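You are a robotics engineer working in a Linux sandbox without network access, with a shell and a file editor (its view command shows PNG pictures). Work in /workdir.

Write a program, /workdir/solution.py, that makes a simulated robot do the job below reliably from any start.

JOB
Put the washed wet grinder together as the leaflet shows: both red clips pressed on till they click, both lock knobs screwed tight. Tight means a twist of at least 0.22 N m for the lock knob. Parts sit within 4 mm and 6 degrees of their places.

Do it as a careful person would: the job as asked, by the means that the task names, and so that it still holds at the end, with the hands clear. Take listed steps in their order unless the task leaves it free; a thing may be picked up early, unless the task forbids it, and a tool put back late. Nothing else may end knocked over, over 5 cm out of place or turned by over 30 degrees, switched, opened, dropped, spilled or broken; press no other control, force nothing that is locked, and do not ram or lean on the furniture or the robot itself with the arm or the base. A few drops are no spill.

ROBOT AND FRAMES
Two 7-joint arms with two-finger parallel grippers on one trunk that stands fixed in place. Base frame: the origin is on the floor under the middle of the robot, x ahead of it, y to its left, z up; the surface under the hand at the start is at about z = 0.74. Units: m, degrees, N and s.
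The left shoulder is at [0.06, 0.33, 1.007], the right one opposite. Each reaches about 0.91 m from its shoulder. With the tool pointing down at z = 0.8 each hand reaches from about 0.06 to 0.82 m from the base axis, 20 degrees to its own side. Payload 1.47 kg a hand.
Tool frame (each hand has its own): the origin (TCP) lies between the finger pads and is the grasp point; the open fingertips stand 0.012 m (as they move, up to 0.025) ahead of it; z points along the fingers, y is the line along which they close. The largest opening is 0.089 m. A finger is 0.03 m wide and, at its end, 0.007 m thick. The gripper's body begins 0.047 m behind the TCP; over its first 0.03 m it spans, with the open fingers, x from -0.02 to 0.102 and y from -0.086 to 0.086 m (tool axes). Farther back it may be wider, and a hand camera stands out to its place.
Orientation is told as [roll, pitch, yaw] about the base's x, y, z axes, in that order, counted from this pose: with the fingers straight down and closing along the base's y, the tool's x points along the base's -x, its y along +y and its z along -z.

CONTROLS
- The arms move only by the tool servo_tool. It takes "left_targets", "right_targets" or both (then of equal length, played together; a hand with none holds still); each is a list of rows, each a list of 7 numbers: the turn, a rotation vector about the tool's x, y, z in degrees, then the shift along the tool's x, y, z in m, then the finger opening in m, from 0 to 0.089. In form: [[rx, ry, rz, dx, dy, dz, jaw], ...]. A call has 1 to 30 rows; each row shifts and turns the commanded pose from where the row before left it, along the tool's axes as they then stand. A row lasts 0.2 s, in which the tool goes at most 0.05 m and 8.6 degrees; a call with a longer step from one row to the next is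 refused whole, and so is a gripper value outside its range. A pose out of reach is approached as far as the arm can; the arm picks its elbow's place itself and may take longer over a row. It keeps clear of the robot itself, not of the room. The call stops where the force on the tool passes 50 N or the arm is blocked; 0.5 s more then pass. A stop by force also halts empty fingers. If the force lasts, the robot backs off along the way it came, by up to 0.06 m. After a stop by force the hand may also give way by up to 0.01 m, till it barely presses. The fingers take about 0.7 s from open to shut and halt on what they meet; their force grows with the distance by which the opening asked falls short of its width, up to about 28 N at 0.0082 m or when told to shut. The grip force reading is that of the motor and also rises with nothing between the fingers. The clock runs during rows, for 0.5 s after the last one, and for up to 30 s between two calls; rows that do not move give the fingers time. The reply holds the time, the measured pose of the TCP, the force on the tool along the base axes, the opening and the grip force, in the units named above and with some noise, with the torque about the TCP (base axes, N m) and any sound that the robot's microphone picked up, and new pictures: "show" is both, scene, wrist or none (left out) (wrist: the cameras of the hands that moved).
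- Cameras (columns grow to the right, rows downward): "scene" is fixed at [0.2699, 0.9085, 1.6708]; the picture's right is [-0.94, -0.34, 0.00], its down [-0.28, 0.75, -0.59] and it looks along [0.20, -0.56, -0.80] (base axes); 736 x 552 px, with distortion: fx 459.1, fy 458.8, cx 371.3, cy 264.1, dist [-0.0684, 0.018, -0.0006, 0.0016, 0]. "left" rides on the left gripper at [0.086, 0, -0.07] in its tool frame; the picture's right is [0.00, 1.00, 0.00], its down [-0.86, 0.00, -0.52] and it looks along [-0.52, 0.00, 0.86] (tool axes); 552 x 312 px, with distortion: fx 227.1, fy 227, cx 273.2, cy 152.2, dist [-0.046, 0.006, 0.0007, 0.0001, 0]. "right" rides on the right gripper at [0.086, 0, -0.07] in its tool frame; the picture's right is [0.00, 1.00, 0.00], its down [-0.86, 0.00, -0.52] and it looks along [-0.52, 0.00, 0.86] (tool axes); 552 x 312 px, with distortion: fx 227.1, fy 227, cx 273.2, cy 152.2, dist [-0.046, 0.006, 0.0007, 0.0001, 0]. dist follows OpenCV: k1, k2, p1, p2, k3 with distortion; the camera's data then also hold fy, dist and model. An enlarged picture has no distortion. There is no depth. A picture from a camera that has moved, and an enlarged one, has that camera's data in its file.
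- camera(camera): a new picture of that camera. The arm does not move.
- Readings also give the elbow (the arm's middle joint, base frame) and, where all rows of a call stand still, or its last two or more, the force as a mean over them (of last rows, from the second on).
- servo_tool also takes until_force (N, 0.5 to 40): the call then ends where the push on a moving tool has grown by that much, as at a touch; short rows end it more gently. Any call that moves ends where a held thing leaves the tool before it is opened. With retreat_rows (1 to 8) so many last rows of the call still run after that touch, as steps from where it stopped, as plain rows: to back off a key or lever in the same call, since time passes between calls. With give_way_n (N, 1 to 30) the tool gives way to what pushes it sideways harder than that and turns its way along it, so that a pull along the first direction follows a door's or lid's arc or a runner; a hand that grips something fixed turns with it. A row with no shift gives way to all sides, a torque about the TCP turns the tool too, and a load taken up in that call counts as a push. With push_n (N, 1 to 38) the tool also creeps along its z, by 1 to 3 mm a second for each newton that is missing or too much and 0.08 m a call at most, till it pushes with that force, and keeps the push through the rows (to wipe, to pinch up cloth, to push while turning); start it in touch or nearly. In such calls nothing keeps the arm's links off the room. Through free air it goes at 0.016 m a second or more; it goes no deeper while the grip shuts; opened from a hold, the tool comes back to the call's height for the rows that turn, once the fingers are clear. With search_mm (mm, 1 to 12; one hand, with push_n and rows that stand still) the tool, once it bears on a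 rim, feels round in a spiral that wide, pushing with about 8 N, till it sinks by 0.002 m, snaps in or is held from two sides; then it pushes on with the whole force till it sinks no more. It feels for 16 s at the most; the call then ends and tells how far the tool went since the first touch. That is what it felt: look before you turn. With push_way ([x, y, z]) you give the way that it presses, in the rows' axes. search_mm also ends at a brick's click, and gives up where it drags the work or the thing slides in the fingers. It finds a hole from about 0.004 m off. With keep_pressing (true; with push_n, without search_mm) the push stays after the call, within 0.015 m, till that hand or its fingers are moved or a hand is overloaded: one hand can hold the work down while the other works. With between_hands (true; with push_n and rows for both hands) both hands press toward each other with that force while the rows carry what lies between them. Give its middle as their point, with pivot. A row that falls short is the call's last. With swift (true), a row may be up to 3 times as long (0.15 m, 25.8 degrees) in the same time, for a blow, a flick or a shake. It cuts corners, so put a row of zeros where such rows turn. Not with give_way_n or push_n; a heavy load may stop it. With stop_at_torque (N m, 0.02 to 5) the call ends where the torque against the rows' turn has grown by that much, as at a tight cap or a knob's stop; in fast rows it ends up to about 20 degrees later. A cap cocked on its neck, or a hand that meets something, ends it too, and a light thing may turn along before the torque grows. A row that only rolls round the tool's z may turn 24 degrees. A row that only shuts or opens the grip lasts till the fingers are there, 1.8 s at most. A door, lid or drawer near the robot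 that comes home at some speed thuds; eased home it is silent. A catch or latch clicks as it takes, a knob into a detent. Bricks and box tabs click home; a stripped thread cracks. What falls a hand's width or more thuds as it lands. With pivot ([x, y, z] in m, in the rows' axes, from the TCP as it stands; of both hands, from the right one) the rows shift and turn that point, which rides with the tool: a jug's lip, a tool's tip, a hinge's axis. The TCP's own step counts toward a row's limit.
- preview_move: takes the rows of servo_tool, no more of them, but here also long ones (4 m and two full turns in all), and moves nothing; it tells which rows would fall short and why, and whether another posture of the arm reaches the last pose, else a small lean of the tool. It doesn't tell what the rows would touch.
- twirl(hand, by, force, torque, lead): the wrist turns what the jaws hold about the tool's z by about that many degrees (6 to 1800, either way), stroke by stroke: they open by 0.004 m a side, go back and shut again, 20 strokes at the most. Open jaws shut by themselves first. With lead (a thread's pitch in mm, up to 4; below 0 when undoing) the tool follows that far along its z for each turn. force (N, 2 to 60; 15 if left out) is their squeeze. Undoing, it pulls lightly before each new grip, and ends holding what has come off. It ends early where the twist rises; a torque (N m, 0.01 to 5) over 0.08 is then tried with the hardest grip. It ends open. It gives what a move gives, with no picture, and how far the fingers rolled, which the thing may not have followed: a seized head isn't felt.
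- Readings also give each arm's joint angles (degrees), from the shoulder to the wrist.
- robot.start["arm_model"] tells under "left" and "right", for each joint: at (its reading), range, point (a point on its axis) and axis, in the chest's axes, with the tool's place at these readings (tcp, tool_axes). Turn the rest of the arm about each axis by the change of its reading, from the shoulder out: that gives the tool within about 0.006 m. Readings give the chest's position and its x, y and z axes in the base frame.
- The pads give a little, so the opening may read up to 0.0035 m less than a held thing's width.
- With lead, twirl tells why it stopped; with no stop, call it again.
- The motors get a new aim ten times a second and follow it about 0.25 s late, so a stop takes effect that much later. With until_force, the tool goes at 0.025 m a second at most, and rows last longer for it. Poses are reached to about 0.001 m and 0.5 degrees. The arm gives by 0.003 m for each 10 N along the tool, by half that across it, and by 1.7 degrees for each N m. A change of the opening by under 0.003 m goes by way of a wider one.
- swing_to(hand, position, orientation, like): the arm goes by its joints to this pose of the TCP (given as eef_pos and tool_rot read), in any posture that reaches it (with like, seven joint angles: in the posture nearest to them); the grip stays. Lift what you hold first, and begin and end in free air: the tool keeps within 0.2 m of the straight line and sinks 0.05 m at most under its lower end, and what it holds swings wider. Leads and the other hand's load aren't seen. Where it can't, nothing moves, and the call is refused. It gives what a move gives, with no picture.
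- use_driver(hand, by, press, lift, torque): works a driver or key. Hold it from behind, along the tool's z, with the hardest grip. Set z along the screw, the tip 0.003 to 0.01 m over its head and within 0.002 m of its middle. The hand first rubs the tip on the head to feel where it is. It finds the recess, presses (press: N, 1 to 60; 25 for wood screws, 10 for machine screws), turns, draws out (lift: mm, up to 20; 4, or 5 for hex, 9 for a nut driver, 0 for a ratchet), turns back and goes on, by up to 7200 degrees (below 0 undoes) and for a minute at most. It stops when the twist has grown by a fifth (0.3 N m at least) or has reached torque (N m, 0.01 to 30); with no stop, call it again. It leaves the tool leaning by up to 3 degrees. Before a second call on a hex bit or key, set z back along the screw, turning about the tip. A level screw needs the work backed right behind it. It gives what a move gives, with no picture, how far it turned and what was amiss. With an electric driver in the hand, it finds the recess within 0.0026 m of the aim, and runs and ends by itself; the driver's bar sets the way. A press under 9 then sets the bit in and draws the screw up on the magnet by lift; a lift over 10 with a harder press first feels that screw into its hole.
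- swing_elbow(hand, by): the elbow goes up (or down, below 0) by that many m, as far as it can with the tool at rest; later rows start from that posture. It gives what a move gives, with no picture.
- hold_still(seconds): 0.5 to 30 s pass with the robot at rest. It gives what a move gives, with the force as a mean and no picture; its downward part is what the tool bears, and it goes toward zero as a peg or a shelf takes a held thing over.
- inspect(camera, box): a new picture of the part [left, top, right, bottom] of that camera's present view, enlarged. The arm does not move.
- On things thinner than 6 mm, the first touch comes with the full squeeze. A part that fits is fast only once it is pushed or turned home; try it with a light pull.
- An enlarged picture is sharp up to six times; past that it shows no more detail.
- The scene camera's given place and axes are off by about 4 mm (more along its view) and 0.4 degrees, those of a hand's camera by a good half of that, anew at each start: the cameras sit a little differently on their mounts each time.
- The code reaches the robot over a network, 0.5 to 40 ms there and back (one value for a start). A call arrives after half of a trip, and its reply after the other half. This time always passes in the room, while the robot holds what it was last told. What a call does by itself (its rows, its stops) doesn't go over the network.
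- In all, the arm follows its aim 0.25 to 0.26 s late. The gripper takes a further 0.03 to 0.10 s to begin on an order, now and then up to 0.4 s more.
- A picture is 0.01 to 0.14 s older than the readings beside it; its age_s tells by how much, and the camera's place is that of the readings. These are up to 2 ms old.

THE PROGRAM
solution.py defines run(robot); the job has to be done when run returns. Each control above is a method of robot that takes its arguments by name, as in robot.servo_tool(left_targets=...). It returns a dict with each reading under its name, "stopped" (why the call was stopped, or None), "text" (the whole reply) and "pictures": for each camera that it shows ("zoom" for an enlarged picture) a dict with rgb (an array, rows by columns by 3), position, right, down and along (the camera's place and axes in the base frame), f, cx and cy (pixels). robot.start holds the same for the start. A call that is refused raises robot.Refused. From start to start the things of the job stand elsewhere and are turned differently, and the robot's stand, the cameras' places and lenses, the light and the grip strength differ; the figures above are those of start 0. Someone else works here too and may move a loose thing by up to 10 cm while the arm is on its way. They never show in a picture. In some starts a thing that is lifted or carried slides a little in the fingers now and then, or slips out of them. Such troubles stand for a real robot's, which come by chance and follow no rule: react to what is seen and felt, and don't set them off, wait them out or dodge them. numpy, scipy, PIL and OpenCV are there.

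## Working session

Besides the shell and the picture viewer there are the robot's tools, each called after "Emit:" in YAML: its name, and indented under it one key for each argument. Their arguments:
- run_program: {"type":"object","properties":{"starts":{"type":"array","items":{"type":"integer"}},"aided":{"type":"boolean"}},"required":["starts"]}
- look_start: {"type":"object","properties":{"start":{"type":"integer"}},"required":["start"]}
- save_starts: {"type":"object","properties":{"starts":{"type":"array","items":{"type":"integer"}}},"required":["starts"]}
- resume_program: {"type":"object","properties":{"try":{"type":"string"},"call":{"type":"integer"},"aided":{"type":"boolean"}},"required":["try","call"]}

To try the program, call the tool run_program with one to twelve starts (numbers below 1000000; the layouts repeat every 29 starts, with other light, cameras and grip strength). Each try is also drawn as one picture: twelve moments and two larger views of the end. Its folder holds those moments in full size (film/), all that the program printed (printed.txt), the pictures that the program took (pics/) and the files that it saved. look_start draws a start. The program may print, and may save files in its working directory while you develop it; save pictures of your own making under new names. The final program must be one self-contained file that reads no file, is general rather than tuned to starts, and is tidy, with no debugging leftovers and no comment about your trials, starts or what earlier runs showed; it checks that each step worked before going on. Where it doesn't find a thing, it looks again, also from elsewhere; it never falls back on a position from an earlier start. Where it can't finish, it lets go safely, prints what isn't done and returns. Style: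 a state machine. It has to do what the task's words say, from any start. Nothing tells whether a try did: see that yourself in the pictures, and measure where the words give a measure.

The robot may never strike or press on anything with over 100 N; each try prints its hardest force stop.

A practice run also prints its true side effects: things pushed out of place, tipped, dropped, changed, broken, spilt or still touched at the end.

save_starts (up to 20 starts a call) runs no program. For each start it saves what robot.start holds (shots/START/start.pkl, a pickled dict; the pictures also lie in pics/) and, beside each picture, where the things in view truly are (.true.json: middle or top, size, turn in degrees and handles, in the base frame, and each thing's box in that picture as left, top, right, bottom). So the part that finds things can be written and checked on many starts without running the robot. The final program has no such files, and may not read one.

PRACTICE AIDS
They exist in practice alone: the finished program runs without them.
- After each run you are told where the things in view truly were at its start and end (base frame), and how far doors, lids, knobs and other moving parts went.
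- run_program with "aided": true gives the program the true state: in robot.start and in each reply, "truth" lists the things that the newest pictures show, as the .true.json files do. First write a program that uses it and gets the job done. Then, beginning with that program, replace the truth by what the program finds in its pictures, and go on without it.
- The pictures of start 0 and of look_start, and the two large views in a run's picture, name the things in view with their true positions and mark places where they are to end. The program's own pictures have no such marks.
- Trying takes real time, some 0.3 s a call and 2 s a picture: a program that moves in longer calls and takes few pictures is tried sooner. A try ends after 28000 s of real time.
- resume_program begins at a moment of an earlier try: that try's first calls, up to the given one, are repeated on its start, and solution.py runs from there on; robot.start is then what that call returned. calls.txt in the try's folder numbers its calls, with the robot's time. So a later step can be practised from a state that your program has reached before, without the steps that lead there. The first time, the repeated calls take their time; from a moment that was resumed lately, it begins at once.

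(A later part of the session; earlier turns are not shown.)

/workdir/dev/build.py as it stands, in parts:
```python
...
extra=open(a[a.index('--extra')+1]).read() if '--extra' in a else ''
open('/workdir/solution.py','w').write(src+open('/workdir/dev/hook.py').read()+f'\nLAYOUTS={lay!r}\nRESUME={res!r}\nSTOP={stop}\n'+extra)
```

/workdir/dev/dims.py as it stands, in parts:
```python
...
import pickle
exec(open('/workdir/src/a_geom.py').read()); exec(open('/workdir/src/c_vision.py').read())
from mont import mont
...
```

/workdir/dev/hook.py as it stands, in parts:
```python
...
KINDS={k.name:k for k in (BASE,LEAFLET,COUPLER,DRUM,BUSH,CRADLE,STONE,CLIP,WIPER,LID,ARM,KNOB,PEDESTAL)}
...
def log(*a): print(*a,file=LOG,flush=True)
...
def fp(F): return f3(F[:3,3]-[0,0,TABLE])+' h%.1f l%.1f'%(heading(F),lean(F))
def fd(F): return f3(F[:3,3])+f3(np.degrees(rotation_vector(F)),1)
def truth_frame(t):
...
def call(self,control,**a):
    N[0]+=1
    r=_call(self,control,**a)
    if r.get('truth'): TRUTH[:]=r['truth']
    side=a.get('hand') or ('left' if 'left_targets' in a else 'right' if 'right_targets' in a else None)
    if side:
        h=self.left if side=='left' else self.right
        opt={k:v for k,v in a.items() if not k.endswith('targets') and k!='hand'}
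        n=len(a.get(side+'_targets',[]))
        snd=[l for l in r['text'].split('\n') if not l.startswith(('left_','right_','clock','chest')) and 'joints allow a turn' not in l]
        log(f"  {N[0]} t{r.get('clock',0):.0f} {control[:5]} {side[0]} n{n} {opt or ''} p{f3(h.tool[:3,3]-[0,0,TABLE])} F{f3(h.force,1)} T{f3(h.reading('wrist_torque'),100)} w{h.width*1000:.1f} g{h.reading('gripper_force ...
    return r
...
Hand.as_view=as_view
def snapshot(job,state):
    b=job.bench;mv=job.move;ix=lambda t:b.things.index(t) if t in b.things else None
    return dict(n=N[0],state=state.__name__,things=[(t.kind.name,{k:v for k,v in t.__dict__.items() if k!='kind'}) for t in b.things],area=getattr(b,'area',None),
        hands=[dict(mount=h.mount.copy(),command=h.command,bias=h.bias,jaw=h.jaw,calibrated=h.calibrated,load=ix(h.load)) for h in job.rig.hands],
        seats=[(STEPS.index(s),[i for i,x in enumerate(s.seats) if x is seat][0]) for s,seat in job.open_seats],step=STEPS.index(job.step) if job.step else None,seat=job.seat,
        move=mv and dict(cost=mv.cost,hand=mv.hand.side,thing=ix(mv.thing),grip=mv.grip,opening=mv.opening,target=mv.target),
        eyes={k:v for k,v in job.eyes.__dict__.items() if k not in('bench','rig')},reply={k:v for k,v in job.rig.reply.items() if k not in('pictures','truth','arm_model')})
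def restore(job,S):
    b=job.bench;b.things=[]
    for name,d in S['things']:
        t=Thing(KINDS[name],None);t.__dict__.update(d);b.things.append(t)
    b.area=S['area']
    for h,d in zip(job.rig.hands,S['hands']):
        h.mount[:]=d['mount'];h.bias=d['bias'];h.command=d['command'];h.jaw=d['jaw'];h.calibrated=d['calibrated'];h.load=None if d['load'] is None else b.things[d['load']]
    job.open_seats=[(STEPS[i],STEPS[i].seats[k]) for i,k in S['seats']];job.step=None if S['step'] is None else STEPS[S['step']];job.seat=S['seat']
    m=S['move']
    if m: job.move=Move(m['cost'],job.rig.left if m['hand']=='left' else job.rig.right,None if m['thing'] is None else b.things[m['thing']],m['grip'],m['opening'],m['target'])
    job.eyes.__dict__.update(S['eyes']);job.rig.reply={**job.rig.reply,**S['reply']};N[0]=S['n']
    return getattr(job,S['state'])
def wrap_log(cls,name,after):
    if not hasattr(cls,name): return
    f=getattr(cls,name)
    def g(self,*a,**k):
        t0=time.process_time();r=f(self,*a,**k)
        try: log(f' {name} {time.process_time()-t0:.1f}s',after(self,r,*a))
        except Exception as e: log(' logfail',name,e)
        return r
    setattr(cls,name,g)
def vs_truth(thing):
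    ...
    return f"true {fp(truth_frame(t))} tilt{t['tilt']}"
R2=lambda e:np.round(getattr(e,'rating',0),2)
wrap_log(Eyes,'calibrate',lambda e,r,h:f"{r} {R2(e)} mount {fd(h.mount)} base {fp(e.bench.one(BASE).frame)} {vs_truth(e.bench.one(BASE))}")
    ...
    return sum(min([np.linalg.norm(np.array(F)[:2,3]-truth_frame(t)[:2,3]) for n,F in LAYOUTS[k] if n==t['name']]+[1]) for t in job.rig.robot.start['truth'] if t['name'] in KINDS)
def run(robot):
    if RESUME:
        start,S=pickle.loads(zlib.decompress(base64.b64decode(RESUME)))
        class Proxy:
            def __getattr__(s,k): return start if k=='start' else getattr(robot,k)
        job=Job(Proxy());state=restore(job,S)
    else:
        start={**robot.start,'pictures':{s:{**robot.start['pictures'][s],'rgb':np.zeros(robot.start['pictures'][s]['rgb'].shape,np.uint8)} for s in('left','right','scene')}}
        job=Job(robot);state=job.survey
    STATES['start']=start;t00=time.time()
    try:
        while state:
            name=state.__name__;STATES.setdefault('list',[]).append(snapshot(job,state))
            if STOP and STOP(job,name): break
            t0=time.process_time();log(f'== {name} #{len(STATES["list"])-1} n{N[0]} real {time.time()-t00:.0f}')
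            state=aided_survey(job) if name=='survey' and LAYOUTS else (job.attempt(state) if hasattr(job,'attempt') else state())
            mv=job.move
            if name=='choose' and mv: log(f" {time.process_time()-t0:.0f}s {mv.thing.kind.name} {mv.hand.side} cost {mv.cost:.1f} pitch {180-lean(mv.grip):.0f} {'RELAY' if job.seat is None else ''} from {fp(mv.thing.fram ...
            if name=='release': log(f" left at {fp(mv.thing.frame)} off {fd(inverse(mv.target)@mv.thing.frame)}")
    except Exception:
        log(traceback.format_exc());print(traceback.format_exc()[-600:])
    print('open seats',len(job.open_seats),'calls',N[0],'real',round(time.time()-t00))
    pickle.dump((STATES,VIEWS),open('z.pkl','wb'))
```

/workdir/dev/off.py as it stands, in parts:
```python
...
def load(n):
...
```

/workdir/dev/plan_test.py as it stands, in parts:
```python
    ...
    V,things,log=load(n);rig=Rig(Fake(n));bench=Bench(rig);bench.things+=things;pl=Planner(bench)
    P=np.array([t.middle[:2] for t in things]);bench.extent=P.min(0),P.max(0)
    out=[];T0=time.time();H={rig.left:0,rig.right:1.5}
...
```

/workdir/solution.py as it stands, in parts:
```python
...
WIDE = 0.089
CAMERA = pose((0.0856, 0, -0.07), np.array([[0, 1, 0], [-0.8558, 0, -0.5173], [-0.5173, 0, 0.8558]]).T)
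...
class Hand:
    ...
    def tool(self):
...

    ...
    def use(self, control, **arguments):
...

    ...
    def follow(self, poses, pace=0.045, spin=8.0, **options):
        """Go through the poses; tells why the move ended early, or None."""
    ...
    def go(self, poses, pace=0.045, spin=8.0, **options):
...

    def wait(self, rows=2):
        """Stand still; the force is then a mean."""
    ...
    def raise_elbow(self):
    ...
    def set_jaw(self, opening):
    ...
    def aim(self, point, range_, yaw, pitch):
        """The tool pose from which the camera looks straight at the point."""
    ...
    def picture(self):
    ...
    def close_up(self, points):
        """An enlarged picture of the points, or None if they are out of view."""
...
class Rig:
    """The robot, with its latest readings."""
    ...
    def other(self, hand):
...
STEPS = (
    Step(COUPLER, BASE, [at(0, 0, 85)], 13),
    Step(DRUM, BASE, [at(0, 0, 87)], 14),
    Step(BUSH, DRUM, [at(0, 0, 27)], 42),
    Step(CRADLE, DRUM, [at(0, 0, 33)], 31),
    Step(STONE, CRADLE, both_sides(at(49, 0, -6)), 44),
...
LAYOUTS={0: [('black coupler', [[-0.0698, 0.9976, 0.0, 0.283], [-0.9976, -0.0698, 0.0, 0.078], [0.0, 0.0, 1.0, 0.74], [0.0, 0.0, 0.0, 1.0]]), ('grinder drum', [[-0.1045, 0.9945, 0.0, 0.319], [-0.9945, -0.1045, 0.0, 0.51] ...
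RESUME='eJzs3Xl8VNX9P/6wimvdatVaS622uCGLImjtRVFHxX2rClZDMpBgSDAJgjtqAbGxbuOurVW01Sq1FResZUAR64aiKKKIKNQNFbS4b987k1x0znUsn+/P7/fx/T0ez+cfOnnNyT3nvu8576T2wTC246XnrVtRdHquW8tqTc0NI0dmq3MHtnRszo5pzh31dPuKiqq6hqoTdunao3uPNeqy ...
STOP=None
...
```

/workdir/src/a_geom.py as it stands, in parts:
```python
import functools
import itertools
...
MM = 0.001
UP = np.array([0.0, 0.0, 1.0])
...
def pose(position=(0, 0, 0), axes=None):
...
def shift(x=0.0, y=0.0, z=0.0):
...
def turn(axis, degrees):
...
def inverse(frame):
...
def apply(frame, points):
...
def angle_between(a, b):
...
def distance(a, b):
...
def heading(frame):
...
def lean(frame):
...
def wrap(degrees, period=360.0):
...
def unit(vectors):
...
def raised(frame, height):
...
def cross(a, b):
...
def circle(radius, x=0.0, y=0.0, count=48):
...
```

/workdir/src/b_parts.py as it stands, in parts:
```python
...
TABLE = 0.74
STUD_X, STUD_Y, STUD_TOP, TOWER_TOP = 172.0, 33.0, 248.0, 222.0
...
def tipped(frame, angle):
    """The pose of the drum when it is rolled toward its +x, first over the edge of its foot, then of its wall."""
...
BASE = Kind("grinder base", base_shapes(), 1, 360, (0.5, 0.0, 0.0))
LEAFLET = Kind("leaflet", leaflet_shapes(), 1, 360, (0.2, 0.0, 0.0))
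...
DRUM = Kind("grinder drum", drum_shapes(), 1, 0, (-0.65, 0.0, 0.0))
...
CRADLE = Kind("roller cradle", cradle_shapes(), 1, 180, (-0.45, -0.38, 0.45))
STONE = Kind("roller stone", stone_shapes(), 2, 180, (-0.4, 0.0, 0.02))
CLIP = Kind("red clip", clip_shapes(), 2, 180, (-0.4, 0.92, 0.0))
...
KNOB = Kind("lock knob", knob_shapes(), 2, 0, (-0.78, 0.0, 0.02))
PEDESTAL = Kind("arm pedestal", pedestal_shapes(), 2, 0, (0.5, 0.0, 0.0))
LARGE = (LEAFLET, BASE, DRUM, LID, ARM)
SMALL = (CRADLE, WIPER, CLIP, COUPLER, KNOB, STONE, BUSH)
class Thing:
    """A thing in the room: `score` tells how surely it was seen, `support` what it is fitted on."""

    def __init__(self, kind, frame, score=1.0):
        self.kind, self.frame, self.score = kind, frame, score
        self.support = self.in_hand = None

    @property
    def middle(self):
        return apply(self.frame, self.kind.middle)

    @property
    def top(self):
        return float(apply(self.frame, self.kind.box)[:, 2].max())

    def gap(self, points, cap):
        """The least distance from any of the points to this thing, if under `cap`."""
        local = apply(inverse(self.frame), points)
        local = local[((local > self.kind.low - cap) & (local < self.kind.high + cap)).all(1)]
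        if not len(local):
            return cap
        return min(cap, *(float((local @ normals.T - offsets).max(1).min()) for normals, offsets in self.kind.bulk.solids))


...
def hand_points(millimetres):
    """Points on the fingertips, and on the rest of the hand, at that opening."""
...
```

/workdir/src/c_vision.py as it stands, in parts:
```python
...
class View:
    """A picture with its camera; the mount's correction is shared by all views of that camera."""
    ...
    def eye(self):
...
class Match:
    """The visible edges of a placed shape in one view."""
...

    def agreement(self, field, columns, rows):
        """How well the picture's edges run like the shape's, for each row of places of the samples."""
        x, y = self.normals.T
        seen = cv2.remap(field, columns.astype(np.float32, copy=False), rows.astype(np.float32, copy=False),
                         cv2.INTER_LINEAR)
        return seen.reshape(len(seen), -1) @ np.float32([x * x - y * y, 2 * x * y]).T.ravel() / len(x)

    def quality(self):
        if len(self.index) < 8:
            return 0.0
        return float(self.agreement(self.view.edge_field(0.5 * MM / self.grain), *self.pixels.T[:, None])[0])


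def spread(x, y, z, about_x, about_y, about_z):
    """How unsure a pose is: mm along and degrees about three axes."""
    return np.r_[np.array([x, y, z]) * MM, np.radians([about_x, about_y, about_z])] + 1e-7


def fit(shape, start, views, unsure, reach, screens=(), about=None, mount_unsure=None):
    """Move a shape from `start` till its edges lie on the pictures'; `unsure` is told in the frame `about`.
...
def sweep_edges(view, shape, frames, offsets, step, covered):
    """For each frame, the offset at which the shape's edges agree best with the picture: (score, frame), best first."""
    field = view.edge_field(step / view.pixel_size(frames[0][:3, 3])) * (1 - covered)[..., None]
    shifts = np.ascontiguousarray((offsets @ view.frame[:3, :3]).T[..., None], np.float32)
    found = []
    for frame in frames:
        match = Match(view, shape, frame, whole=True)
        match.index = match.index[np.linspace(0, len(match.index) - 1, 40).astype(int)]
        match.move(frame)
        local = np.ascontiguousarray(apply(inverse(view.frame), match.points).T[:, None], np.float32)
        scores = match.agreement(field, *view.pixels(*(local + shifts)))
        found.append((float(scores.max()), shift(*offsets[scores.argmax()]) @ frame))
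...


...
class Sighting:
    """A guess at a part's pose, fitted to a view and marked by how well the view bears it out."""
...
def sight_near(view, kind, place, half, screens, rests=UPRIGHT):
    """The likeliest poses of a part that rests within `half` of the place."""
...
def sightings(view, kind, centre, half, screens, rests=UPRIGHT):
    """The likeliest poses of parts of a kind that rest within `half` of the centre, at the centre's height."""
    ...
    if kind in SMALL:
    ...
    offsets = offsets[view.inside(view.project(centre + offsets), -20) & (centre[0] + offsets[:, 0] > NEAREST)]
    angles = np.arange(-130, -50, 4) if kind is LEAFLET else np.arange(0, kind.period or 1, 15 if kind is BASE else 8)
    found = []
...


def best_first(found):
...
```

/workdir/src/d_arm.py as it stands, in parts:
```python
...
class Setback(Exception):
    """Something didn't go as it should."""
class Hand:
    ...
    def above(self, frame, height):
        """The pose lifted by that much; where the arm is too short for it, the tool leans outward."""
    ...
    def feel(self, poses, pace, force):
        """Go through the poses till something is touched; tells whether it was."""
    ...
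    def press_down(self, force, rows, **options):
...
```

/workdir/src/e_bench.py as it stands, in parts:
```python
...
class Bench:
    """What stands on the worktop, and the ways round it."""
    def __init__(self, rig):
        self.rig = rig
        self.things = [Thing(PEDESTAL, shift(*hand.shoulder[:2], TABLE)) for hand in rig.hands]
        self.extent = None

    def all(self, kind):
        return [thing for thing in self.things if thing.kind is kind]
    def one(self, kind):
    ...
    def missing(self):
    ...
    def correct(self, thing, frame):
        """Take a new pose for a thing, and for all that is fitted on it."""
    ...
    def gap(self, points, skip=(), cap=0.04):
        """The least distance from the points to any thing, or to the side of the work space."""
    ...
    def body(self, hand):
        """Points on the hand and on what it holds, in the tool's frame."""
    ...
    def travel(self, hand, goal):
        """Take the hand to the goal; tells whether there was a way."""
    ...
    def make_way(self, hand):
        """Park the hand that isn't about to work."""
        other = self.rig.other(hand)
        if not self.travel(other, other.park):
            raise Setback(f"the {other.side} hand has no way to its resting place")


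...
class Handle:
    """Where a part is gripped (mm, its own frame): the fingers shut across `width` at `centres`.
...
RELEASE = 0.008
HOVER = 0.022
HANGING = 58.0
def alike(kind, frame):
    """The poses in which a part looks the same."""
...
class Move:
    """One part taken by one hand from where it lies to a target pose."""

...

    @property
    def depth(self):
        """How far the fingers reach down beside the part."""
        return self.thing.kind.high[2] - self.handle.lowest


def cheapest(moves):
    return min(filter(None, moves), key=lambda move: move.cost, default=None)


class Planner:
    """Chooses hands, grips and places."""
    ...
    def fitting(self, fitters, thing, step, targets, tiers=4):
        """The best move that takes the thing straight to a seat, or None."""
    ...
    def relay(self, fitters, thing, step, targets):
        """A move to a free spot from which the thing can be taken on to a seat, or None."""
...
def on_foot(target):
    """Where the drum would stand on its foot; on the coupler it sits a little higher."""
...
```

```bash
cd /workdir; cat dev/det.py; grep -n "survey" -B3 -A12 dev/collect.py | head -60
```

```text
exec(open('/workdir/dev/off.py').read())
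import collections
out=[]
for n in map(int,sys.argv[1].split(',')):
    V,things=load_cal(n)
    for vi,v in enumerate(V):
        ax=v.frame[:3,2];c=v.eye+ax*(TABLE-v.eye[2])/ax[2]
        for kind in LARGE+SMALL:
            t0=time.time()
            order=LARGE+SMALL;scr=[(o.kind.bulk,o.frame) for o in things if order.index(o.kind)<order.index(kind)]
            if kind in LARGE: continue
            F=sightings(v,kind,c,0.42,scr)
            dt=time.time()-t0
            tr=[t for t in things if t.kind is kind]
            def good(s,t): return np.linalg.norm(apply(s.frame,kind.middle)-t.middle)<(0.02 if kind is LEAFLET else 0.008) and (not kind.period or abs(wrap(heading(s.frame)-heading(t.frame),kind.period))<14)
            for t in tr:
                sh=Match(v,kind.look,t.frame,scr).share
                g=[s for s in F if good(s,t)]
                if np.abs(t.middle-c)[:2].max()<0.42 and sh>0.6: out.append(('T',n,vi,kind.name,sh,g[0].score if g else -1,g[0].quality if g else 0,g[0].misfit if g else 0,dt))
            for s in F:
                if not any(good(s,t) for t in tr):
                    near=min(things,key=lambda t:np.linalg.norm(t.middle-apply(s.frame,kind.middle)))
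                    d=np.linalg.norm(near.middle-apply(s.frame,kind.middle))
                    out.append(('F',n,vi,kind.name,s.share,s.score,s.quality,s.misfit,near.kind.name if d<0.04 else str(apply(s.frame,kind.middle)[:2].round(2))))
pickle.dump(out,open(sys.argv[2],'wb'))
19-    L,R=rig.left,rig.right
20-    mv(L,tool_pose((0.35,0.35,1.1),180))
21-    for x,y in ((0.38,-0.25),(0.68,-0.15)):
22:        mv(R,R.aim(np.array([x,y,TABLE]),0.44,180,31));snap(R,'survey')
23-    def T(n): return [t for k,t in truth.items() if k[0]==n][0]
24-    c=np.array(T('roller cradle')['centre']);c[2]=0.79
25-    box=np.array(list(itertools.product((-1,1),repeat=3)))
26-    mv(R,R.aim(c,0.36,180,20))
27-    for yaw,pitch,d in ((180,25,0.22),(90,0,0.26),(270,10,0.3)):
28-        mv(R,R.aim(c,d,yaw,pitch));snap(R,'calR',c+box*[0.07,0.09,0.04])
29-    mv(R,tool_pose((0.25,-0.52,1.1),150))
30-    for x,y in ((0.36,0.18),(0.38,0.62),(0.66,0.62),(0.66,0.25)):
31:        mv(L,L.aim(np.array([x,y,TABLE]),0.44,180,31));snap(L,'survey')
32-    b=T('grinder base');B=shift(*b['centre'][:2],TABLE)@turn('z',b['yaw'])@shift(-0.047)
33-    ring=apply(B,np.c_[circle(110),np.full(48,84)]*MM)
34-    for yaw,pitch,d in ((180,31,0.30),(270,0,0.25),(180,0,0.2),(20,10,0.28)):
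35-        if mv(L,L.aim(apply(B,[0,0,0.084]),d,yaw,pitch)):
36-            snap(L,'calL',ring);snap(L,'calL',apply(B,[0,0,0.09])+box*0.012)
37-    for yaw,pitch,d in ((20,10,0.2),(180,20,0.2)):
38-        if mv(L,L.aim(apply(B,[0.172,0,0.235]),d,yaw,pitch)): snap(L,'calL',apply(B,[0.172,0,0.235]+box*[0.03,0.045,0.015]))
39-    pickle.dump((S,list(truth.values()),log),open('z.pkl','wb'))
```

```bash
cd /workdir; cat > src/g_eyes.py <<'EOF'


# ---------------------------------------------------------------- finding and measuring

CUBE = np.array(list(itertools.product((-1, 1), repeat=3)))
SEEN, SURE = 0.3, 0.5
SUPPORT_SPREAD = {BASE: spread(0.6, 0.6, 0.2, 0.03, 0.03, 0.15), DRUM: spread(1.5, 1.5, 0.3, 0.1, 0.1, 0),
                  CRADLE: spread(1, 1, 0.3, 0.25, 0.25, 8)}


def nearest_alike(kind, frame, like):
    """Of the poses in which the part looks as at `frame`, the one turned most nearly as `like`."""
    twist = heading(inverse(frame) @ like)
    return frame @ turn("z", twist - wrap(twist, kind.period) if kind.period else twist)


def overlap(thing, other):
    """Whether two things would take up the same room."""
    def core(one):
        return apply(one.frame, one.kind.middle + 0.7 * (one.kind.bulk.point - one.kind.middle))
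    return min(thing.gap(core(other), 0.01), other.gap(core(thing), 0.01)) < 0


class Eyes:
    """Finds things and measures them with the cameras."""

    def __init__(self, bench):
        self.bench, self.rig = bench, bench.rig

    def zoom(self, hand, points, margin):
        return hand.close_up((np.asarray(points)[:, None] + margin * CUBE).reshape(-1, 3))

    def zoom_on(self, hand, kind, frame, margin):
        view = self.zoom(hand, apply(frame, kind.box), margin)
        if view is None:
            raise Setback(f"the {kind.name} is out of view")
        return view

    def look_from(self, hand, point, range_, spin):
        """Aim the camera at the point, as steeply as the arm allows; tells whether the hand got there."""
        goals = [hand.aim(point, range_, spin, outward) for outward in (0, 15, 31, 45)]
        for goal in sorted(goals, key=lambda goal: -lean(goal @ CAMERA)):
            if self.bench.gap(apply(goal, self.bench.body(hand))) > 0.025 and self.bench.travel(hand, goal):
                hand.wait()
                return True
        return False

    def look_out(self, point, range_, spins):
        """Bring a camera over the point; gives its hand, or None."""
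        for hand in self.rig.hands[::1 if point[1] > -0.05 else -1]:
            self.bench.make_way(hand)
            hand.raise_elbow()
            if any(self.look_from(hand, point, range_, spin) for spin in spins):
                hand.set_jaw(max(hand.jaw, WIDE * (self.bench.gap(apply(hand.tool, hand_points(89)[1])) > 0.02)))
                return hand
        return None

    # finding

    def find_leaflet(self):
        """The leaflet is the tallest thing, so it is placed roughly from the scene camera before the arms move."""
        view = View(self.rig.robot.start["pictures"]["scene"], np.eye(4))
        for guess in sightings(view, LEAFLET, np.array([0.7, 0.15, TABLE]), 0.4, [])[:1]:
            self.bench.things.append(Thing(LEAFLET, guess.frame, 0.2))

    def scan(self, hand):
        """Take in what the hand's camera shows; each likely thing is tried in an enlarged picture."""
        view = hand.picture()
        along = view.frame[:3, 2]
        centre = view.eye + along * (TABLE - view.eye[2]) / along[2]
        for kind in LARGE + SMALL:
            known = self.bench.all(kind)
            if sum(thing.score > SURE for thing in known) == kind.count:
                continue
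            screens = self.bench.screens(*[thing for thing in self.bench.things if thing.score <= SURE and (
                thing.kind in SMALL or thing.kind is kind)])
            area = (np.r_[known[0].middle[:2], TABLE], 0.1) if kind is LEAFLET and known else (centre, 0.42)
            for guess in sightings(view, kind, *area, screens)[:kind.count + 1]:
                if guess.score > 0.25:
                    self.confirm(hand, guess, screens)

    def confirm(self, hand, guess, screens):
        kind = guess.kind
        if any(other.score > SURE for other in self.rivals(Thing(kind, guess.frame))):
            return
        best = self.sight_closely(hand, kind, guess.frame, screens)
        if best and best.score > SEEN:
            thing = Thing(kind, best.frame, best.score)
            thing.view, rivals = best.view, self.rivals(thing)
            if all(rival.score < thing.score for rival in rivals):
                self.bench.things = [other for other in self.bench.things if other not in rivals] + [thing]

    def rivals(self, thing):
        """The known things that can't be right if this one is."""
        rivals = [other for other in self.bench.things if overlap(thing, other)]
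        twins = sorted((other for other in self.bench.all(thing.kind) if other not in rivals), key=lambda twin: -twin.score)
        return rivals + twins[thing.kind.count - 1:]

    def sight_closely(self, hand, kind, frame, screens):
        view = self.zoom(hand, apply(frame, kind.box), 0.012)
        if view is None:
            return None
        found = [Sighting(view, kind, frame, 3 * MM, screens)]
        if found[0].score < 0.55 and kind not in (BASE, LEAFLET):
            found += sight_near(view, kind, np.r_[apply(frame, kind.middle)[:2], frame[2, 3]], 0.012, screens)
        return best_first(found)[0]

    def relocate(self, hand, thing):
        """Measure a loose thing anew; tells whether it is still about where it was."""
        best = self.sight_closely(hand, thing.kind, thing.frame, self.bench.screens(thing))
        if best is None or best.score <= SEEN:
            return False
        thing.frame, thing.score = nearest_alike(thing.kind, best.frame, thing.frame), best.score
        return True

    def recheck(self, hand):
        """Forget the loose things in plain view that are no longer where they were."""
        view = hand.picture()
        for thing in self.bench.loose():
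            plain = Match(view, thing.kind.look, thing.frame, self.bench.screens(thing)).share > 0.9
            if plain and not self.relocate(hand, thing):
                self.bench.things.remove(thing)

    # measuring

    def calibrate(self, hand):
        """Measure the base from several sides, and with it how the camera sits on the hand."""
        base = self.bench.one(BASE)
        known = self.rig.other(hand).calibrated
        drive, studs = apply(base.frame, [[0, 0, 0.09], [STUD_X * MM, 0, 0.235]])
        ring = apply(base.frame, np.c_[circle(108), np.full(48, 84)] * MM)
        pair = apply(base.frame, [[STUD_X * MM, y * MM, 0.235] for y in (-STUD_Y, STUD_Y)])
        self.bench.make_way(hand)
        views = []
        for point, range_, spin in ((drive, 0.22, 270), (studs, 0.18, 270), (studs, 0.18, 180), (drive, 0.28, 180),
                                    (drive, 0.22, 90), (studs, 0.18, 90), (studs, 0.2, 30), (drive, 0.27, 30)):
            if self.look_from(hand, point, range_, spin):
                views += ([self.zoom(hand, [drive], 0.012), self.zoom(hand, ring, 0)] if point is drive
                          else [self.zoom(hand, pair, 0.022)])
        views = [view for view in views if view]
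        if len(views) < (3 if known else 6):
            return
        screens, frame = self.bench.screens(base), base.frame
        unsure = spread(0.6, 0.6, 0.2, 0.03, 0.03, 0.15) if known else spread(6, 6, 0.5, 0.1, 0.1, 2)
        for reach in (5 * MM, 1.5 * MM):
            frame = fit(BASE.look, frame, views, unsure, reach, screens, mount_unsure=spread(3, 3, 3, 0.4, 0.4, 0.4))
        hand.calibrated = agreement(BASE, frame, views, screens) > SEEN
        if not hand.calibrated:
            hand.mount[:] = np.eye(4)
        elif not known:
            base.frame, base.score = frame, 1.0

    def refit(self):
        """Place the loose things again by the pictures that showed them, now that the cameras are known better."""
        for thing in self.bench.loose():
            if thing.view:
                thing.frame = Sighting(thing.view, thing.kind, thing.frame, 4 * MM, self.bench.screens(thing)).frame
                thing.view = None

    def measure_grip(self, hand, thing):
        """Where the thing is in the shut hand while it still stands."""
        hand.wait()
        view = self.zoom_on(hand, thing.kind, thing.frame, 0.006)
        thing.frame = fit(thing.kind.look, thing.frame, [view], spread(3, 3, 0.1, 0.1, 0.1, 5), 2.5 * MM,
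                          self.bench.screens(thing), pose(thing.middle))
        thing.in_hand = inverse(view.tool) @ thing.frame

    def measure_slide(self, hand):
        """Allow for any slide of the held thing, which goes down along the pads and round their middle."""
        thing, shape = hand.load, hand.load.kind.look
        hand.wait()
        view = self.zoom_on(hand, thing.kind, hand.tool @ thing.in_hand, 0.012)
        held, screens = view.tool @ thing.in_hand, self.bench.screens(thing)
        across = view.tool[:3, 1]
        upward = unit(UP - across * across[2])
        pads = pose(apply(view.tool, [0, 0, 0.01]), np.c_[cross(across, upward), across, upward])
        rated = [(Match(view, shape, held, screens).quality() + 0.03, held)]
        for drop, tilt in ((0, 0), (5, 0), (-5, 0), (10, 0), (2, 10), (2, -10)):
            start = pads @ shift(z=-drop * MM) @ turn("y", tilt) @ inverse(pads) @ held
            frame = fit(shape, start, [view], spread(0.7, 0.3, 4, 0.5, 5, 2), 3 * MM, screens, pads)
            rated.append((Match(view, shape, frame, screens).quality() - 0.02 * bool(drop), frame))
            if max(quality for quality, _ in rated) > 0.55:
                break
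        thing.frame = max(rated, key=lambda item: item[0])[1]
        thing.in_hand = inverse(view.tool) @ thing.frame
        return view

    def view_support(self, hand, support, seat):
        """Pictures of what the held part is to sit on: of all of it, and of the seat."""
        hand.wait()
        views = [self.zoom(hand, apply(support.frame, support.kind.box), 0), self.zoom(hand, [seat[:3, 3]], 0.035)]
        views = [view for view in views if view]
        for view in views:
            view.screens.append((hand.load.kind.bulk, view.tool @ hand.load.in_hand))
        return views

    def measure_support(self, hand, support, views):
        """The support's pose as this hand's camera sees it."""
        screens = self.bench.screens(support, hand.load)
        frame = fit(support.kind.look, support.frame, views, SUPPORT_SPREAD[support.kind], 3 * MM, screens)
        if agreement(support.kind, frame, views, screens) < 0.2:
            return support.frame
        if support.support:
            self.bench.correct(support, frame)
        return frame

    def measure_fitted(self, hand, thing):
        """The pose of a part that has just been let go, or None if it doesn't show there."""
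        hand.wait()
        view, screens = self.zoom_on(hand, thing.kind, thing.frame, 0.008), self.bench.screens(thing)
        frame = fit(thing.kind.look, thing.frame, [view], spread(1.5, 1.5, 1.5, 1.5, 1.5, 5), 2.5 * MM, screens,
                    pose(thing.middle))
        return frame if agreement(thing.kind, frame, [view], screens) > SEEN else None
EOF
python3 - <<'EOF'
p='/workdir/src/c_vision.py';s=open(p).read()
s=s.replace('''def spread(x, y, z,''','''def agreement(kind, frame, views, screens):
    """How well the views bear out that a part stands at this pose, from 0 to 1."""
    matches = [Match(view, kind.look, frame, screens) for view in views]
    return float(np.median([match.quality() for match in matches if len(match.index) >= 8] or [0.0]))


def spread(x, y, z,''')
s=s.replace('''    angles = np.arange(-130, -50, 4)''','''    if not len(offsets):
        return []
    angles = np.arange(-130, -50, 4)''')
s=s.replace("    def agreement(self, field, columns, rows):","    def likeness(self, field, columns, rows):").replace("self.agreement(self.view","self.likeness(self.view").replace("match.agreement(field","match.likeness(field")
open(p,'w').write(s)
p='/workdir/src/b_parts.py';s=open(p).read()
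s=s.replace('''`score` tells how surely it was seen, `support` what it is fitted on."""''','''`score` tells how surely `view` showed it, `support` what it is fitted on."""''')
s=s.replace("self.support = self.in_hand = None","self.view = self.support = self.in_hand = None")
open(p,'w').write(s)
p='/workdir/src/e_bench.py';s=open(p).read()
s=s.replace('''        if not self.travel(other, other.park):
            raise''','''        if not (self.travel(other, other.park) or self.travel(hand, hand.park) and self.travel(other, other.park)):
            raise''')
s=s.replace('''        self.extent = None

''','''
    @property
    def extent(self):
        """The corners of the part of the worktop that things have been seen on."""
        return self.places.min(0), self.places.max(0)

    def note_places(self):
        middles = [thing.middle[:2] for thing in self.things if thing.kind is not PEDESTAL]
        self.places = np.r_[self.places, np.reshape(middles, (-1, 2))]

''').replace('''for hand in rig.hands]

    @property''','''for hand in rig.hands]
        self.places = np.zeros((0, 2))

    @property''')
open(p,'w').write(s)
EOF
sed -i 's/bench.extent=P.min(0),P.max(0)/bench.note_places()/' dev/plan_test.py
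cat > src/h_job.py <<'EOF'


# ---------------------------------------------------------------- the job

LOOKOUTS = ((0.32, 0.2), (0.32, 0.6), (0.64, 0.6), (0.64, 0.15), (0.64, -0.15), (0.32, -0.22))
CLOSER_LOOKOUTS = tuple(itertools.product((0.28, 0.5, 0.72), (-0.32, -0.05, 0.2, 0.45, 0.72)))
PATIENCE = 8
SEATED = 2 * MM
TIGHT = 0.31


class Job:
    """The state machine: each state is a method that returns the next one."""

    def __init__(self, robot):
        self.rig = Rig(robot)
        self.bench = Bench(self.rig)
        self.eyes = Eyes(self.bench)
        self.planner = Planner(self.bench)
        self.open_seats = [(step, seat) for step in STEPS for seat in step.seats]
        self.move = self.step = self.seat = self.suspect = None
        self.views = []
        self.setbacks = self.searches = self.tries = 0

    def run(self):
        state = self.survey
        while state:
            state = self.attempt(state)

    def attempt(self, state):
        try:
            return state()
        except (Setback, ValueError, IndexError, cv2.error) as setback:
            print(f"{state.__name__}: {setback}")
            self.setbacks += 1
            return self.recover if self.setbacks <= PATIENCE else self.give_up

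    # finding the parts

    def survey(self):
        self.eyes.find_leaflet()
        for place in LOOKOUTS:
            hand = self.eyes.look_out(np.r_[place, TABLE], 0.45, (180, 90, 270))
            if hand:
                self.eyes.scan(hand)
        return self.search if self.bench.missing() else self.calibrate

    def search(self):
        """Look again, first at the place where something went amiss, then from other places, till nothing is missing."""
        spins = np.roll([180, 90, 270, 30], self.searches)
        self.searches += 1
        places = list(CLOSER_LOOKOUTS)
        if self.suspect is not None:
            places = [self.suspect] + sorted(places, key=lambda place: np.linalg.norm(self.suspect - place))
        self.suspect = None
        for count, place in enumerate(places):
            hand = self.eyes.look_out(np.r_[place, TABLE], 0.38, spins)
            if hand:
                if not count:
                    self.eyes.recheck(hand)
                self.eyes.scan(hand)
                if not self.bench.missing():
                    break
        return self.choose

    def calibrate(self):
        for hand in self.rig.hands:
            if not hand.calibrated:
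                self.eyes.calibrate(hand)
        if not any(hand.calibrated for hand in self.rig.hands):
            self.bench.things.remove(self.bench.one(BASE))
            raise Setback("the base couldn't be measured")
        self.eyes.refit()
        self.bench.note_places()
        return self.choose

    def choose(self):
        """Plan the next part's way to its seat, if need be by way of a free spot."""
        self.move = None
        if not self.open_seats:
            return self.finish
        step = self.step = self.open_seats[0][0]
        loose = self.bench.loose(step.kind)
        if not loose or not self.bench.all(BASE):
            raise Setback(f"the {(BASE if loose else step.kind).name} wasn't found")
        fitters = {hand: cost for hand, cost in zip(self.rig.hands, (0.0, 1.5)) if hand.calibrated}
        if not fitters:
            return self.calibrate
        support = self.bench.one(step.support)
        targets = [frame for owner, seat in self.open_seats if owner is step
                   for frame in alike(step.kind, support.frame @ seat)]
        direct = self.move = cheapest(self.planner.fitting(fitters, thing, step, targets) for thing in loose)
        if direct is None or direct.cost > 8:
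            self.move = cheapest([direct] + [self.planner.relay(fitters, thing, step, targets) for thing in loose])
        if self.move is None:
            self.suspect = loose[0].middle[:2]
            raise Setback(f"no way was found to grip the {step.kind.name}")
        self.seat = inverse(support.frame) @ self.move.target if self.move is direct else None
        self.move.thing.frame, self.tries = self.move.origin, 0
        return self.approach

    # taking a part

    def approach(self):
        """Come over the part in two stages, measuring it at each."""
        move, hand, thing = self.move, self.move.hand, self.move.thing
        clear = move.depth + 0.012
        self.bench.make_way(hand)
        hand.set_jaw(min(hand.jaw, move.opening))
        if not self.bench.travel(hand, hand.above(thing.frame @ move.grip, clear + 0.06)):
            raise Setback(f"there is no way to the {thing.kind.name}")
        hand.set_jaw(move.opening)
        for nearer in (False, True):
            if nearer:
                hand.go([raised(thing.frame @ move.grip, clear)], 0.005, until_force=7)
                hand.wait()
            if not self.eyes.relocate(hand, thing):
                self.forget(thing)
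                return self.search
            if distance(thing.frame, move.origin) > 0.006 or angle_between(thing.frame, move.origin) > 8:
                return self.choose
        return self.take

    def take(self):
        move, hand, thing = self.move, self.move.hand, self.move.thing
        goal = thing.frame @ move.grip
        hand.go([raised(goal, hand.tool[2, 3] - goal[2, 3] - 0.003), goal], 0.004, until_force=7)
        hand.set_jaw(0)
        if not self.holds():
            raise Setback(f"the fingers missed the {thing.kind.name}")
        self.eyes.measure_grip(hand, thing)
        hand.load, move.origin = thing, thing.frame
        return self.lift

    def lift(self):
        hand, thing = self.move.hand, self.move.thing
        if thing.kind is DRUM:
            hand.go([self.holding(tipped(thing.frame, angle)) for angle in np.linspace(0, HANGING, 18)[1:]], 0.008, 2.5)
        hand.go([raised(hand.command, 0.025)], 0.008)
        return self.carry

    def holds(self):
        return -0.0045 < self.move.hand.width - self.move.handle.width < 0.003

    def holding(self, frame):
        """The tool's pose at which the held part is at that pose."""
        return frame @ inverse(self.move.thing.in_hand)

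    @property
    def landing(self):
        """The tool's pose at which the held part comes to rest."""
        target = self.move.target
        return self.holding(tipped(on_foot(target), HANGING) if self.move.thing.kind is DRUM else target)

    @property
    def entry(self):
        return 0.0 if self.seat is None else self.step.entry

    @property
    def shortfall(self):
        """How far the held part is above the place that it can be pushed to."""
        return self.move.hand.tool[2, 3] - self.landing[2, 3] - (0.0 if self.seat is None else self.step.thread)

    # putting it in place

    def carry(self):
        """Take the part over its place, stopping where the camera can still see the seat under it."""
        hand = self.move.hand
        goals = [hand.above(self.landing, self.entry + HOVER + more) for more in (0.045, 0.0)]
        if not any(self.bench.travel(hand, goal) for goal in goals):
            raise Setback(f"there is no way to carry the {hand.load.kind.name}")
        if self.seat is not None:
            self.views = self.eyes.view_support(hand, self.bench.one(self.step.support), self.move.target)
        hand.go(goals[1:], 0.005, until_force=7)
        return self.align

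    def align(self):
        """Measure the part and its support with the same camera, so that the camera's errors cancel."""
        move, hand = self.move, self.move.hand
        if not self.holds():
            raise Setback(f"the {move.thing.kind.name} is no longer in the fingers")
        self.eyes.measure_slide(hand)
        if self.seat is not None:
            support = self.bench.one(self.step.support)
            self.views = self.views + self.eyes.view_support(hand, support, move.target)
            move.target = self.eyes.measure_support(hand, support, self.views) @ self.seat
        self.views = []
        return self.insert

    def insert(self):
        hand, goal = self.move.hand, self.landing
        for rise in (0.014, 0.009, 0.004):
            hand.go([raised(goal, self.entry + rise)], 0.005, until_force=7)
        if not hand.feel([raised(goal, -0.008)], 0.002, 4 if hand.load.kind is DRUM else 6):
            raise Setback(f"the {hand.load.kind.name} met nothing at its place")
        hand.wait()
        return self.settle

    def settle(self):
        """Go on by how far down the part has got."""
        kind = self.move.thing.kind
        if kind is DRUM:
            return self.roll_down
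        if self.seat is None:
            return self.release
        if self.shortfall > SEATED:
            return self.ease
        return {CLIP: self.click, KNOB: self.screw}.get(kind, self.release)

    def ease(self):
        """The part has stopped short: let it find its way in under a light push, else lift it and measure again."""
        hand = self.move.hand
        for options in ({}, {"give_way_n": 2}, {"search_mm": 4}):
            if options:
                hand.press_down(8, 10, **options)
            self.eyes.measure_slide(hand)
            if self.shortfall <= SEATED:
                return self.settle
        self.tries += 1
        if self.tries > 2:
            raise Setback(f"the {hand.load.kind.name} doesn't go on")
        hand.go([raised(hand.tool, max(0.0, self.entry - self.shortfall) + 0.01)], 0.005, until_force=12)
        return self.carry

    def roll_down(self):
        hand, target = self.move.hand, self.move.target
        if self.shortfall > 0.005:
            raise Setback("the drum met something above its place")
        last = 3.2 if on_foot(target) is not target else 0.0
        hand.go([self.holding(tipped(on_foot(target), angle)) for angle in np.linspace(HANGING, last, 18)], 0.006, 2)
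        hand.go([self.holding(target)], 0.003, 1)
        return self.release

    def click(self):
        """Press the clip on till it is heard to take."""
        hand = self.move.hand
        for force in (5, 8):
            if not self.heard_click():
                hand.feel([raised(hand.tool, -0.008)], 0.001, force)
        if not self.heard_click():
            raise Setback("the clip didn't click")
        return self.release

    def heard_click(self):
        return any("snap" in sound or "click" in sound for sound in self.rig.sounds)

    def screw(self):
        """Turn the knob down its stud till it is tight on the lock arm."""
        hand = self.move.hand
        for _ in range(8):
            reply = hand.use("twirl", by=1800, force=15, torque=TIGHT, lead=1.25)
            if "rose to the torque" in reply["text"]:
                break
        else:
            raise Setback("the knob doesn't come tight")
        hand.jaw = hand.width
        return self.release

    def release(self):
        move, hand, thing = self.move, self.move.hand, self.move.thing
        thing.frame = nearest_alike(thing.kind, hand.tool @ thing.in_hand, move.target)
        hand.set_jaw(move.handle.width + RELEASE)
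        hand.load = None
        self.withdraw(hand, move.depth + 0.01)
        return self.verify

    def withdraw(self, hand, clear):
        """Lift the hand off the part, and on to where the camera has it all in view."""
        start = hand.tool
        hand.go([raised(start, clear)], 0.005, until_force=10)
        hand.go([hand.above(start, clear + 0.03)], 0.02)

    def verify(self):
        move, hand, thing = self.move, self.move.hand, self.move.thing
        if self.seat is None:
            thing.frame = move.target
            if self.eyes.relocate(hand, thing):
                return self.choose
            self.forget(thing)
            return self.search
        support = self.bench.one(self.step.support)
        entry = min((entry for entry in self.open_seats if entry[0] is self.step),
                    key=lambda entry: distance(entry[1], self.seat))
        seat = nearest_alike(thing.kind, support.frame @ entry[1], move.target if thing.kind.period else support.frame)
        seen = self.eyes.measure_fitted(hand, thing)
        for spin in (180, 90, 270):
            if not sits(thing.kind, seen, seat) and self.eyes.look_from(hand, thing.middle, 0.2, spin):
                seen = self.eyes.measure_fitted(hand, thing)
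        if not sits(thing.kind, seen, seat):
            self.forget(thing)
            raise Setback(f"the {thing.kind.name} isn't seen in its place")
        thing.frame = seat @ turn("z", heading(inverse(seat) @ seen) if thing.kind is CRADLE else 0)
        thing.support, thing.score = support, 1.0
        self.open_seats = [other for other in self.open_seats if other is not entry]
        self.planner.failed, self.rig.sounds, self.setbacks = [], [], 0
        return self.choose

    # when something goes wrong

    def forget(self, thing):
        self.suspect = thing.middle[:2]
        self.bench.things.remove(thing)

    def recover(self):
        """Get clear, put back what is still held, and look again."""
        move, self.rig.sounds = self.move, []
        if move is None:
            return self.search
        hand, thing = move.hand, move.thing
        self.planner.failed.append((hand, move.origin @ move.grip))
        hand.wait(3)
        if hand.load and self.holds():
            hand.follow([raised(hand.tool, 0.03)], 0.005, until_force=15)
            move.target, self.seat = move.origin, None
            return self.carry
        if hand.load:
            thing.frame, hand.load = hand.tool @ thing.in_hand, None
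            self.forget(thing)
        self.move, self.suspect = None, thing.middle[:2]
        hand.set_jaw(max(hand.jaw, move.handle.width + RELEASE))
        self.withdraw(hand, move.depth + 0.01)
        return self.search

    def give_up(self):
        for hand in self.rig.hands:
            with contextlib.suppress(Setback):
                if hand.load:
                    hand.follow([raised(hand.tool, TABLE - hand.tool[2, 3])], 0.004, until_force=6)
                    hand.set_jaw(hand.width + RELEASE + 0.004)
                    hand.load = None
                    self.withdraw(hand, 0.04)
        print("Not done:", ", ".join(step.kind.name for step, _ in self.open_seats))
        return self.finish

    def finish(self):
        for hand in self.rig.hands:
            with contextlib.suppress(Setback):
                self.bench.travel(hand, hand.park)
        if not self.open_seats:
            print("The grinder is put together.")
        return None


def sits(kind, frame, seat):
    """Whether a part seen at `frame` is in its seat; the cradle is free to turn on its bush."""
    if frame is None:
        return False
    off = inverse(seat) @ nearest_alike(kind, frame, seat)
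    slant = math.degrees(math.asin(abs(off[2, 0]))) if kind is STONE else lean(off)
    return (np.linalg.norm(apply(off, kind.middle) - kind.middle) < 0.003 and slant < 4.5
            and abs(heading(off)) < (20 if kind is CRADLE else 5.5))
EOF
sed -i 's/^import functools/import contextlib\nimport functools/' src/a_geom.py
cat > src/z_main.py <<'EOF'


def run(robot):
    Job(robot).run()
EOF
python3 - <<'EOF'
p='/workdir/dev/hook.py';s=open(p).read()
a=s.index('def snapshot');b=s.index('def wrap_log')
s=s[:a]+'''def snapshot(job,state):
    b=job.bench;mv=job.move;ix=lambda t:b.things.index(t) if t in b.things else None
    return dict(n=N[0],state=state.__name__,things=[(t.kind.name,dict(frame=t.frame,score=t.score,in_hand=t.in_hand),ix(t.support)) for t in b.things],places=b.places,
        hands=[dict(mount=h.mount.copy(),command=h.command,bias=h.bias,jaw=h.jaw,calibrated=h.calibrated,load=ix(h.load)) for h in job.rig.hands],
        seats=[(STEPS.index(s),[i for i,x in enumerate(s.seats) if x is seat][0]) for s,seat in job.open_seats],step=STEPS.index(job.step) if job.step else None,
        job={k:v for k,v in job.__dict__.items() if k not in('rig','bench','eyes','planner','open_seats','move','step','views')},sounds=list(job.rig.sounds),failed=[(h.side,f) for h,f in job.planner.failed],
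        move=mv and dict(cost=mv.cost,hand=mv.hand.side,thing=ix(mv.thing),kind=mv.thing.kind.name,frame=mv.thing.frame,handle=mv.handle.__dict__,grip=mv.grip,opening=mv.opening,target=mv.target,origin=mv.origin),
        reply={k:v for k,v in job.rig.reply.items() if k not in('pictures','truth','arm_model')})
def restore(job,S):
    b=job.bench;b.things=[]
    for name,d,_ in S['things']:
        t=Thing(KINDS[name],None);t.__dict__.update(d);b.things.append(t)
    for t,(_,_,i) in zip(b.things,S['things']): t.support=None if i is None else b.things[i]
    b.places=S['places'];H={'left':job.rig.left,'right':job.rig.right}
    for h,d in zip(job.rig.hands,S['hands']):
        h.mount[:]=d['mount'];h.bias=d['bias'];h.command=d['command'];h.jaw=d['jaw'];h.calibrated=d['calibrated'];h.load=None if d['load'] is None else b.things[d['load']]
    job.open_seats=[(STEPS[i],STEPS[i].seats[k]) for i,k in S['seats']];job.step=None if S['step'] is None else STEPS[S['step']];job.__dict__.update(S['job'])
    job.rig.sounds=S['sounds'];job.planner.failed=[(H[s],f) for s,f in S['failed']]
    m=S['move']
    if m:
        hd=Handle.__new__(Handle);hd.__dict__.update(m['handle'])
        job.move=Move(m['cost'],H[m['hand']],Thing(KINDS[m['kind']],m['frame']) if m['thing'] is None else b.things[m['thing']],hd,m['grip'],m['opening'],m['target']);job.move.origin=m['origin']
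    job.rig.reply={**job.rig.reply,**S['reply']};N[0]=S['n']
    return getattr(job,S['state'])
'''+s[b:]
a=s.index('R2=lambda');b=s.index('def run(robot)')
s=s[:a]+'''RATE=[];LASTIN={}
_quality=Match.quality
def quality(self):
    q=_quality(self);RATE.append(q);return q
Match.quality=quality
def R2(n=12):
    r=np.round(RATE[-n:],2);RATE.clear();return r
def things_log(b):
    return ''.join(f"\\n    {t.kind.name} {t.score:.2f} {fp(t.frame)} {vs_truth(t)}" for t in b.things if t.kind is not PEDESTAL and not t.support)+f" missing {[k.name for k in b.missing()]}"
wrap_log(Eyes,'calibrate',lambda e,r,h:f"{h.calibrated} {R2()} mount {fd(h.mount)} base {fp(e.bench.one(BASE).frame)} {vs_truth(e.bench.one(BASE))}")
wrap_log(Eyes,'refit',lambda e,r:things_log(e.bench))
wrap_log(Eyes,'scan',lambda e,r,h:(R2(),[k.name for k in e.bench.missing()])[1])
wrap_log(Eyes,'sight_closely',lambda e,r,h,k,f,s:(R2(),r and f"{k.name} {r.score:.2f} q{r.quality:.2f} m{r.misfit:.1f} s{r.share:.2f} {fp(r.frame)} {vs_truth(Thing(k,r.frame))}")[1])
def _grip(e,r,h,t):
    LASTIN[0]=t.in_hand;return f"{fp(t.frame)} {vs_truth(t)}"
wrap_log(Eyes,'measure_grip',_grip)
def _slide(e,r,h):
    t=h.load;old=h.tool@LASTIN.get(0,t.in_hand);new=h.tool@t.in_hand;LASTIN[0]=t.in_hand
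    return f"{R2(7)} slide {fd(inverse(old)@new)} at {fp(new)} {vs_truth(Thing(t.kind,new))}"
wrap_log(Eyes,'measure_slide',_slide)
wrap_log(Eyes,'measure_support',lambda e,r,h,s,v:f"{R2(4)} {fp(r)} {vs_truth(s)}")
wrap_log(Eyes,'measure_fitted',lambda e,r,h,t:f"{R2(1)} {r is not None and fp(r)} {vs_truth(t)}")
def aided_survey(job):
    b=job.bench
    b.things+=[Thing(KINDS[n],np.array(F)) for n,F in LAYOUTS[min(LAYOUTS,key=lambda k:layout_gap(job,k))]]
    return job.calibrate
def layout_gap(job,k):
    return sum(min([np.linalg.norm(np.array(F)[:2,3]-truth_frame(t)[:2,3]) for n,F in LAYOUTS[k] if n==t['name']]+[1]) for t in job.rig.robot.start['truth'] if t['name'] in KINDS)
'''+s[b:]
a=s.index('def run(robot)')
s=s[:a]+'''def run(robot):
    if RESUME:
        start,S=pickle.loads(zlib.decompress(base64.b64decode(RESUME)))
        class Proxy:
            def __getattr__(s,k): return start if k=='start' else getattr(robot,k)
        job=Job(Proxy());state=restore(job,S)
    else:
        start={**robot.start,'pictures':{s:{**robot.start['pictures'][s],'rgb':np.zeros(robot.start['pictures'][s]['rgb'].shape,np.uint8)} for s in('left','right','scene')}}
        job=Job(robot);state=job.survey
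    STATES['start']=start;t00=time.time()
    def logged(state):
        def inner():
            try: return state()
            except Setback as e: log('!! SETBACK',e);raise
            except Exception: log('!! ERROR',traceback.format_exc());raise
        inner.__name__=state.__name__;return inner
    try:
        while state:
            name=state.__name__;STATES.setdefault('list',[]).append(snapshot(job,state))
            if STOP and STOP(job,name): break
            t0=time.process_time();log(f'== {name} #{len(STATES["list"])-1} n{N[0]} real {time.time()-t00:.0f} cpu {t0:.0f}')
            state=aided_survey(job) if name=='survey' and LAYOUTS else job.attempt(logged(state))
            mv=job.move
            if name=='choose' and mv: log(f" PLAN {time.process_time()-t0:.0f}s {mv.thing.kind.name} {mv.hand.side} cost {mv.cost:.1f} pitch {180-lean(mv.grip):.0f} {'RELAY' if job.seat is None else ''} from {fp(mv.thing.frame)} to {fp(mv.target)}")
            if name in('insert','ease') and mv and mv.hand.load: log(f" shortfall {job.shortfall*1000:.1f}")
            if name=='release': log(f" left at {fp(mv.thing.frame)} off {fd(inverse(mv.target)@mv.thing.frame)}")
            if name=='search': log(things_log(job.bench))
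    except Exception:
        log(traceback.format_exc());print(traceback.format_exc()[-600:])
    print('open seats',len(job.open_seats),'calls',N[0],'real',round(time.time()-t00),'cpu',round(time.process_time()))
    pickle.dump((STATES,VIEWS),open('z.pkl','wb'))
'''
s=s.replace("    if r.get('truth'): TRUTH[:]=r['truth']","    if r.get('truth'): TRUTH[:]=r['truth']+[t for t in TRUTH if not any(u['name']==t['name'] and np.linalg.norm(np.subtract(u['centre'],t['centre']))<(0.02 if KINDS.get(t['name'],BASE).count>1 else 9) for u in r['truth'])]")
open(p,'w').write(s)
p='/workdir/dev/off.py';s=open(p).read()
s=s.replace('''    for name,d in S['things']:
        t=Thing({**KINDS,'arm pedestal':PEDESTAL}[name],None);t.__dict__.update(d);out.append(t)
''','''    for name,d,*_ in S['things']:
        t=Thing({**KINDS,'arm pedestal':PEDESTAL}[name],None);t.__dict__.update(d);out.append(t)
    for t,e in zip(out,S['things']):
        if len(e)>2 and e[2] is not None: t.support=out[e[2]]
''')
open(p,'w').write(s)
EOF
python3 dev/build.py --stop "name=='approach'" && python3 -m pyflakes solution.py | head; python3 -c "import ast;ast.parse(open('/workdir/solution.py').read())"
```

```text
python3.13: No module named pyflakes
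```

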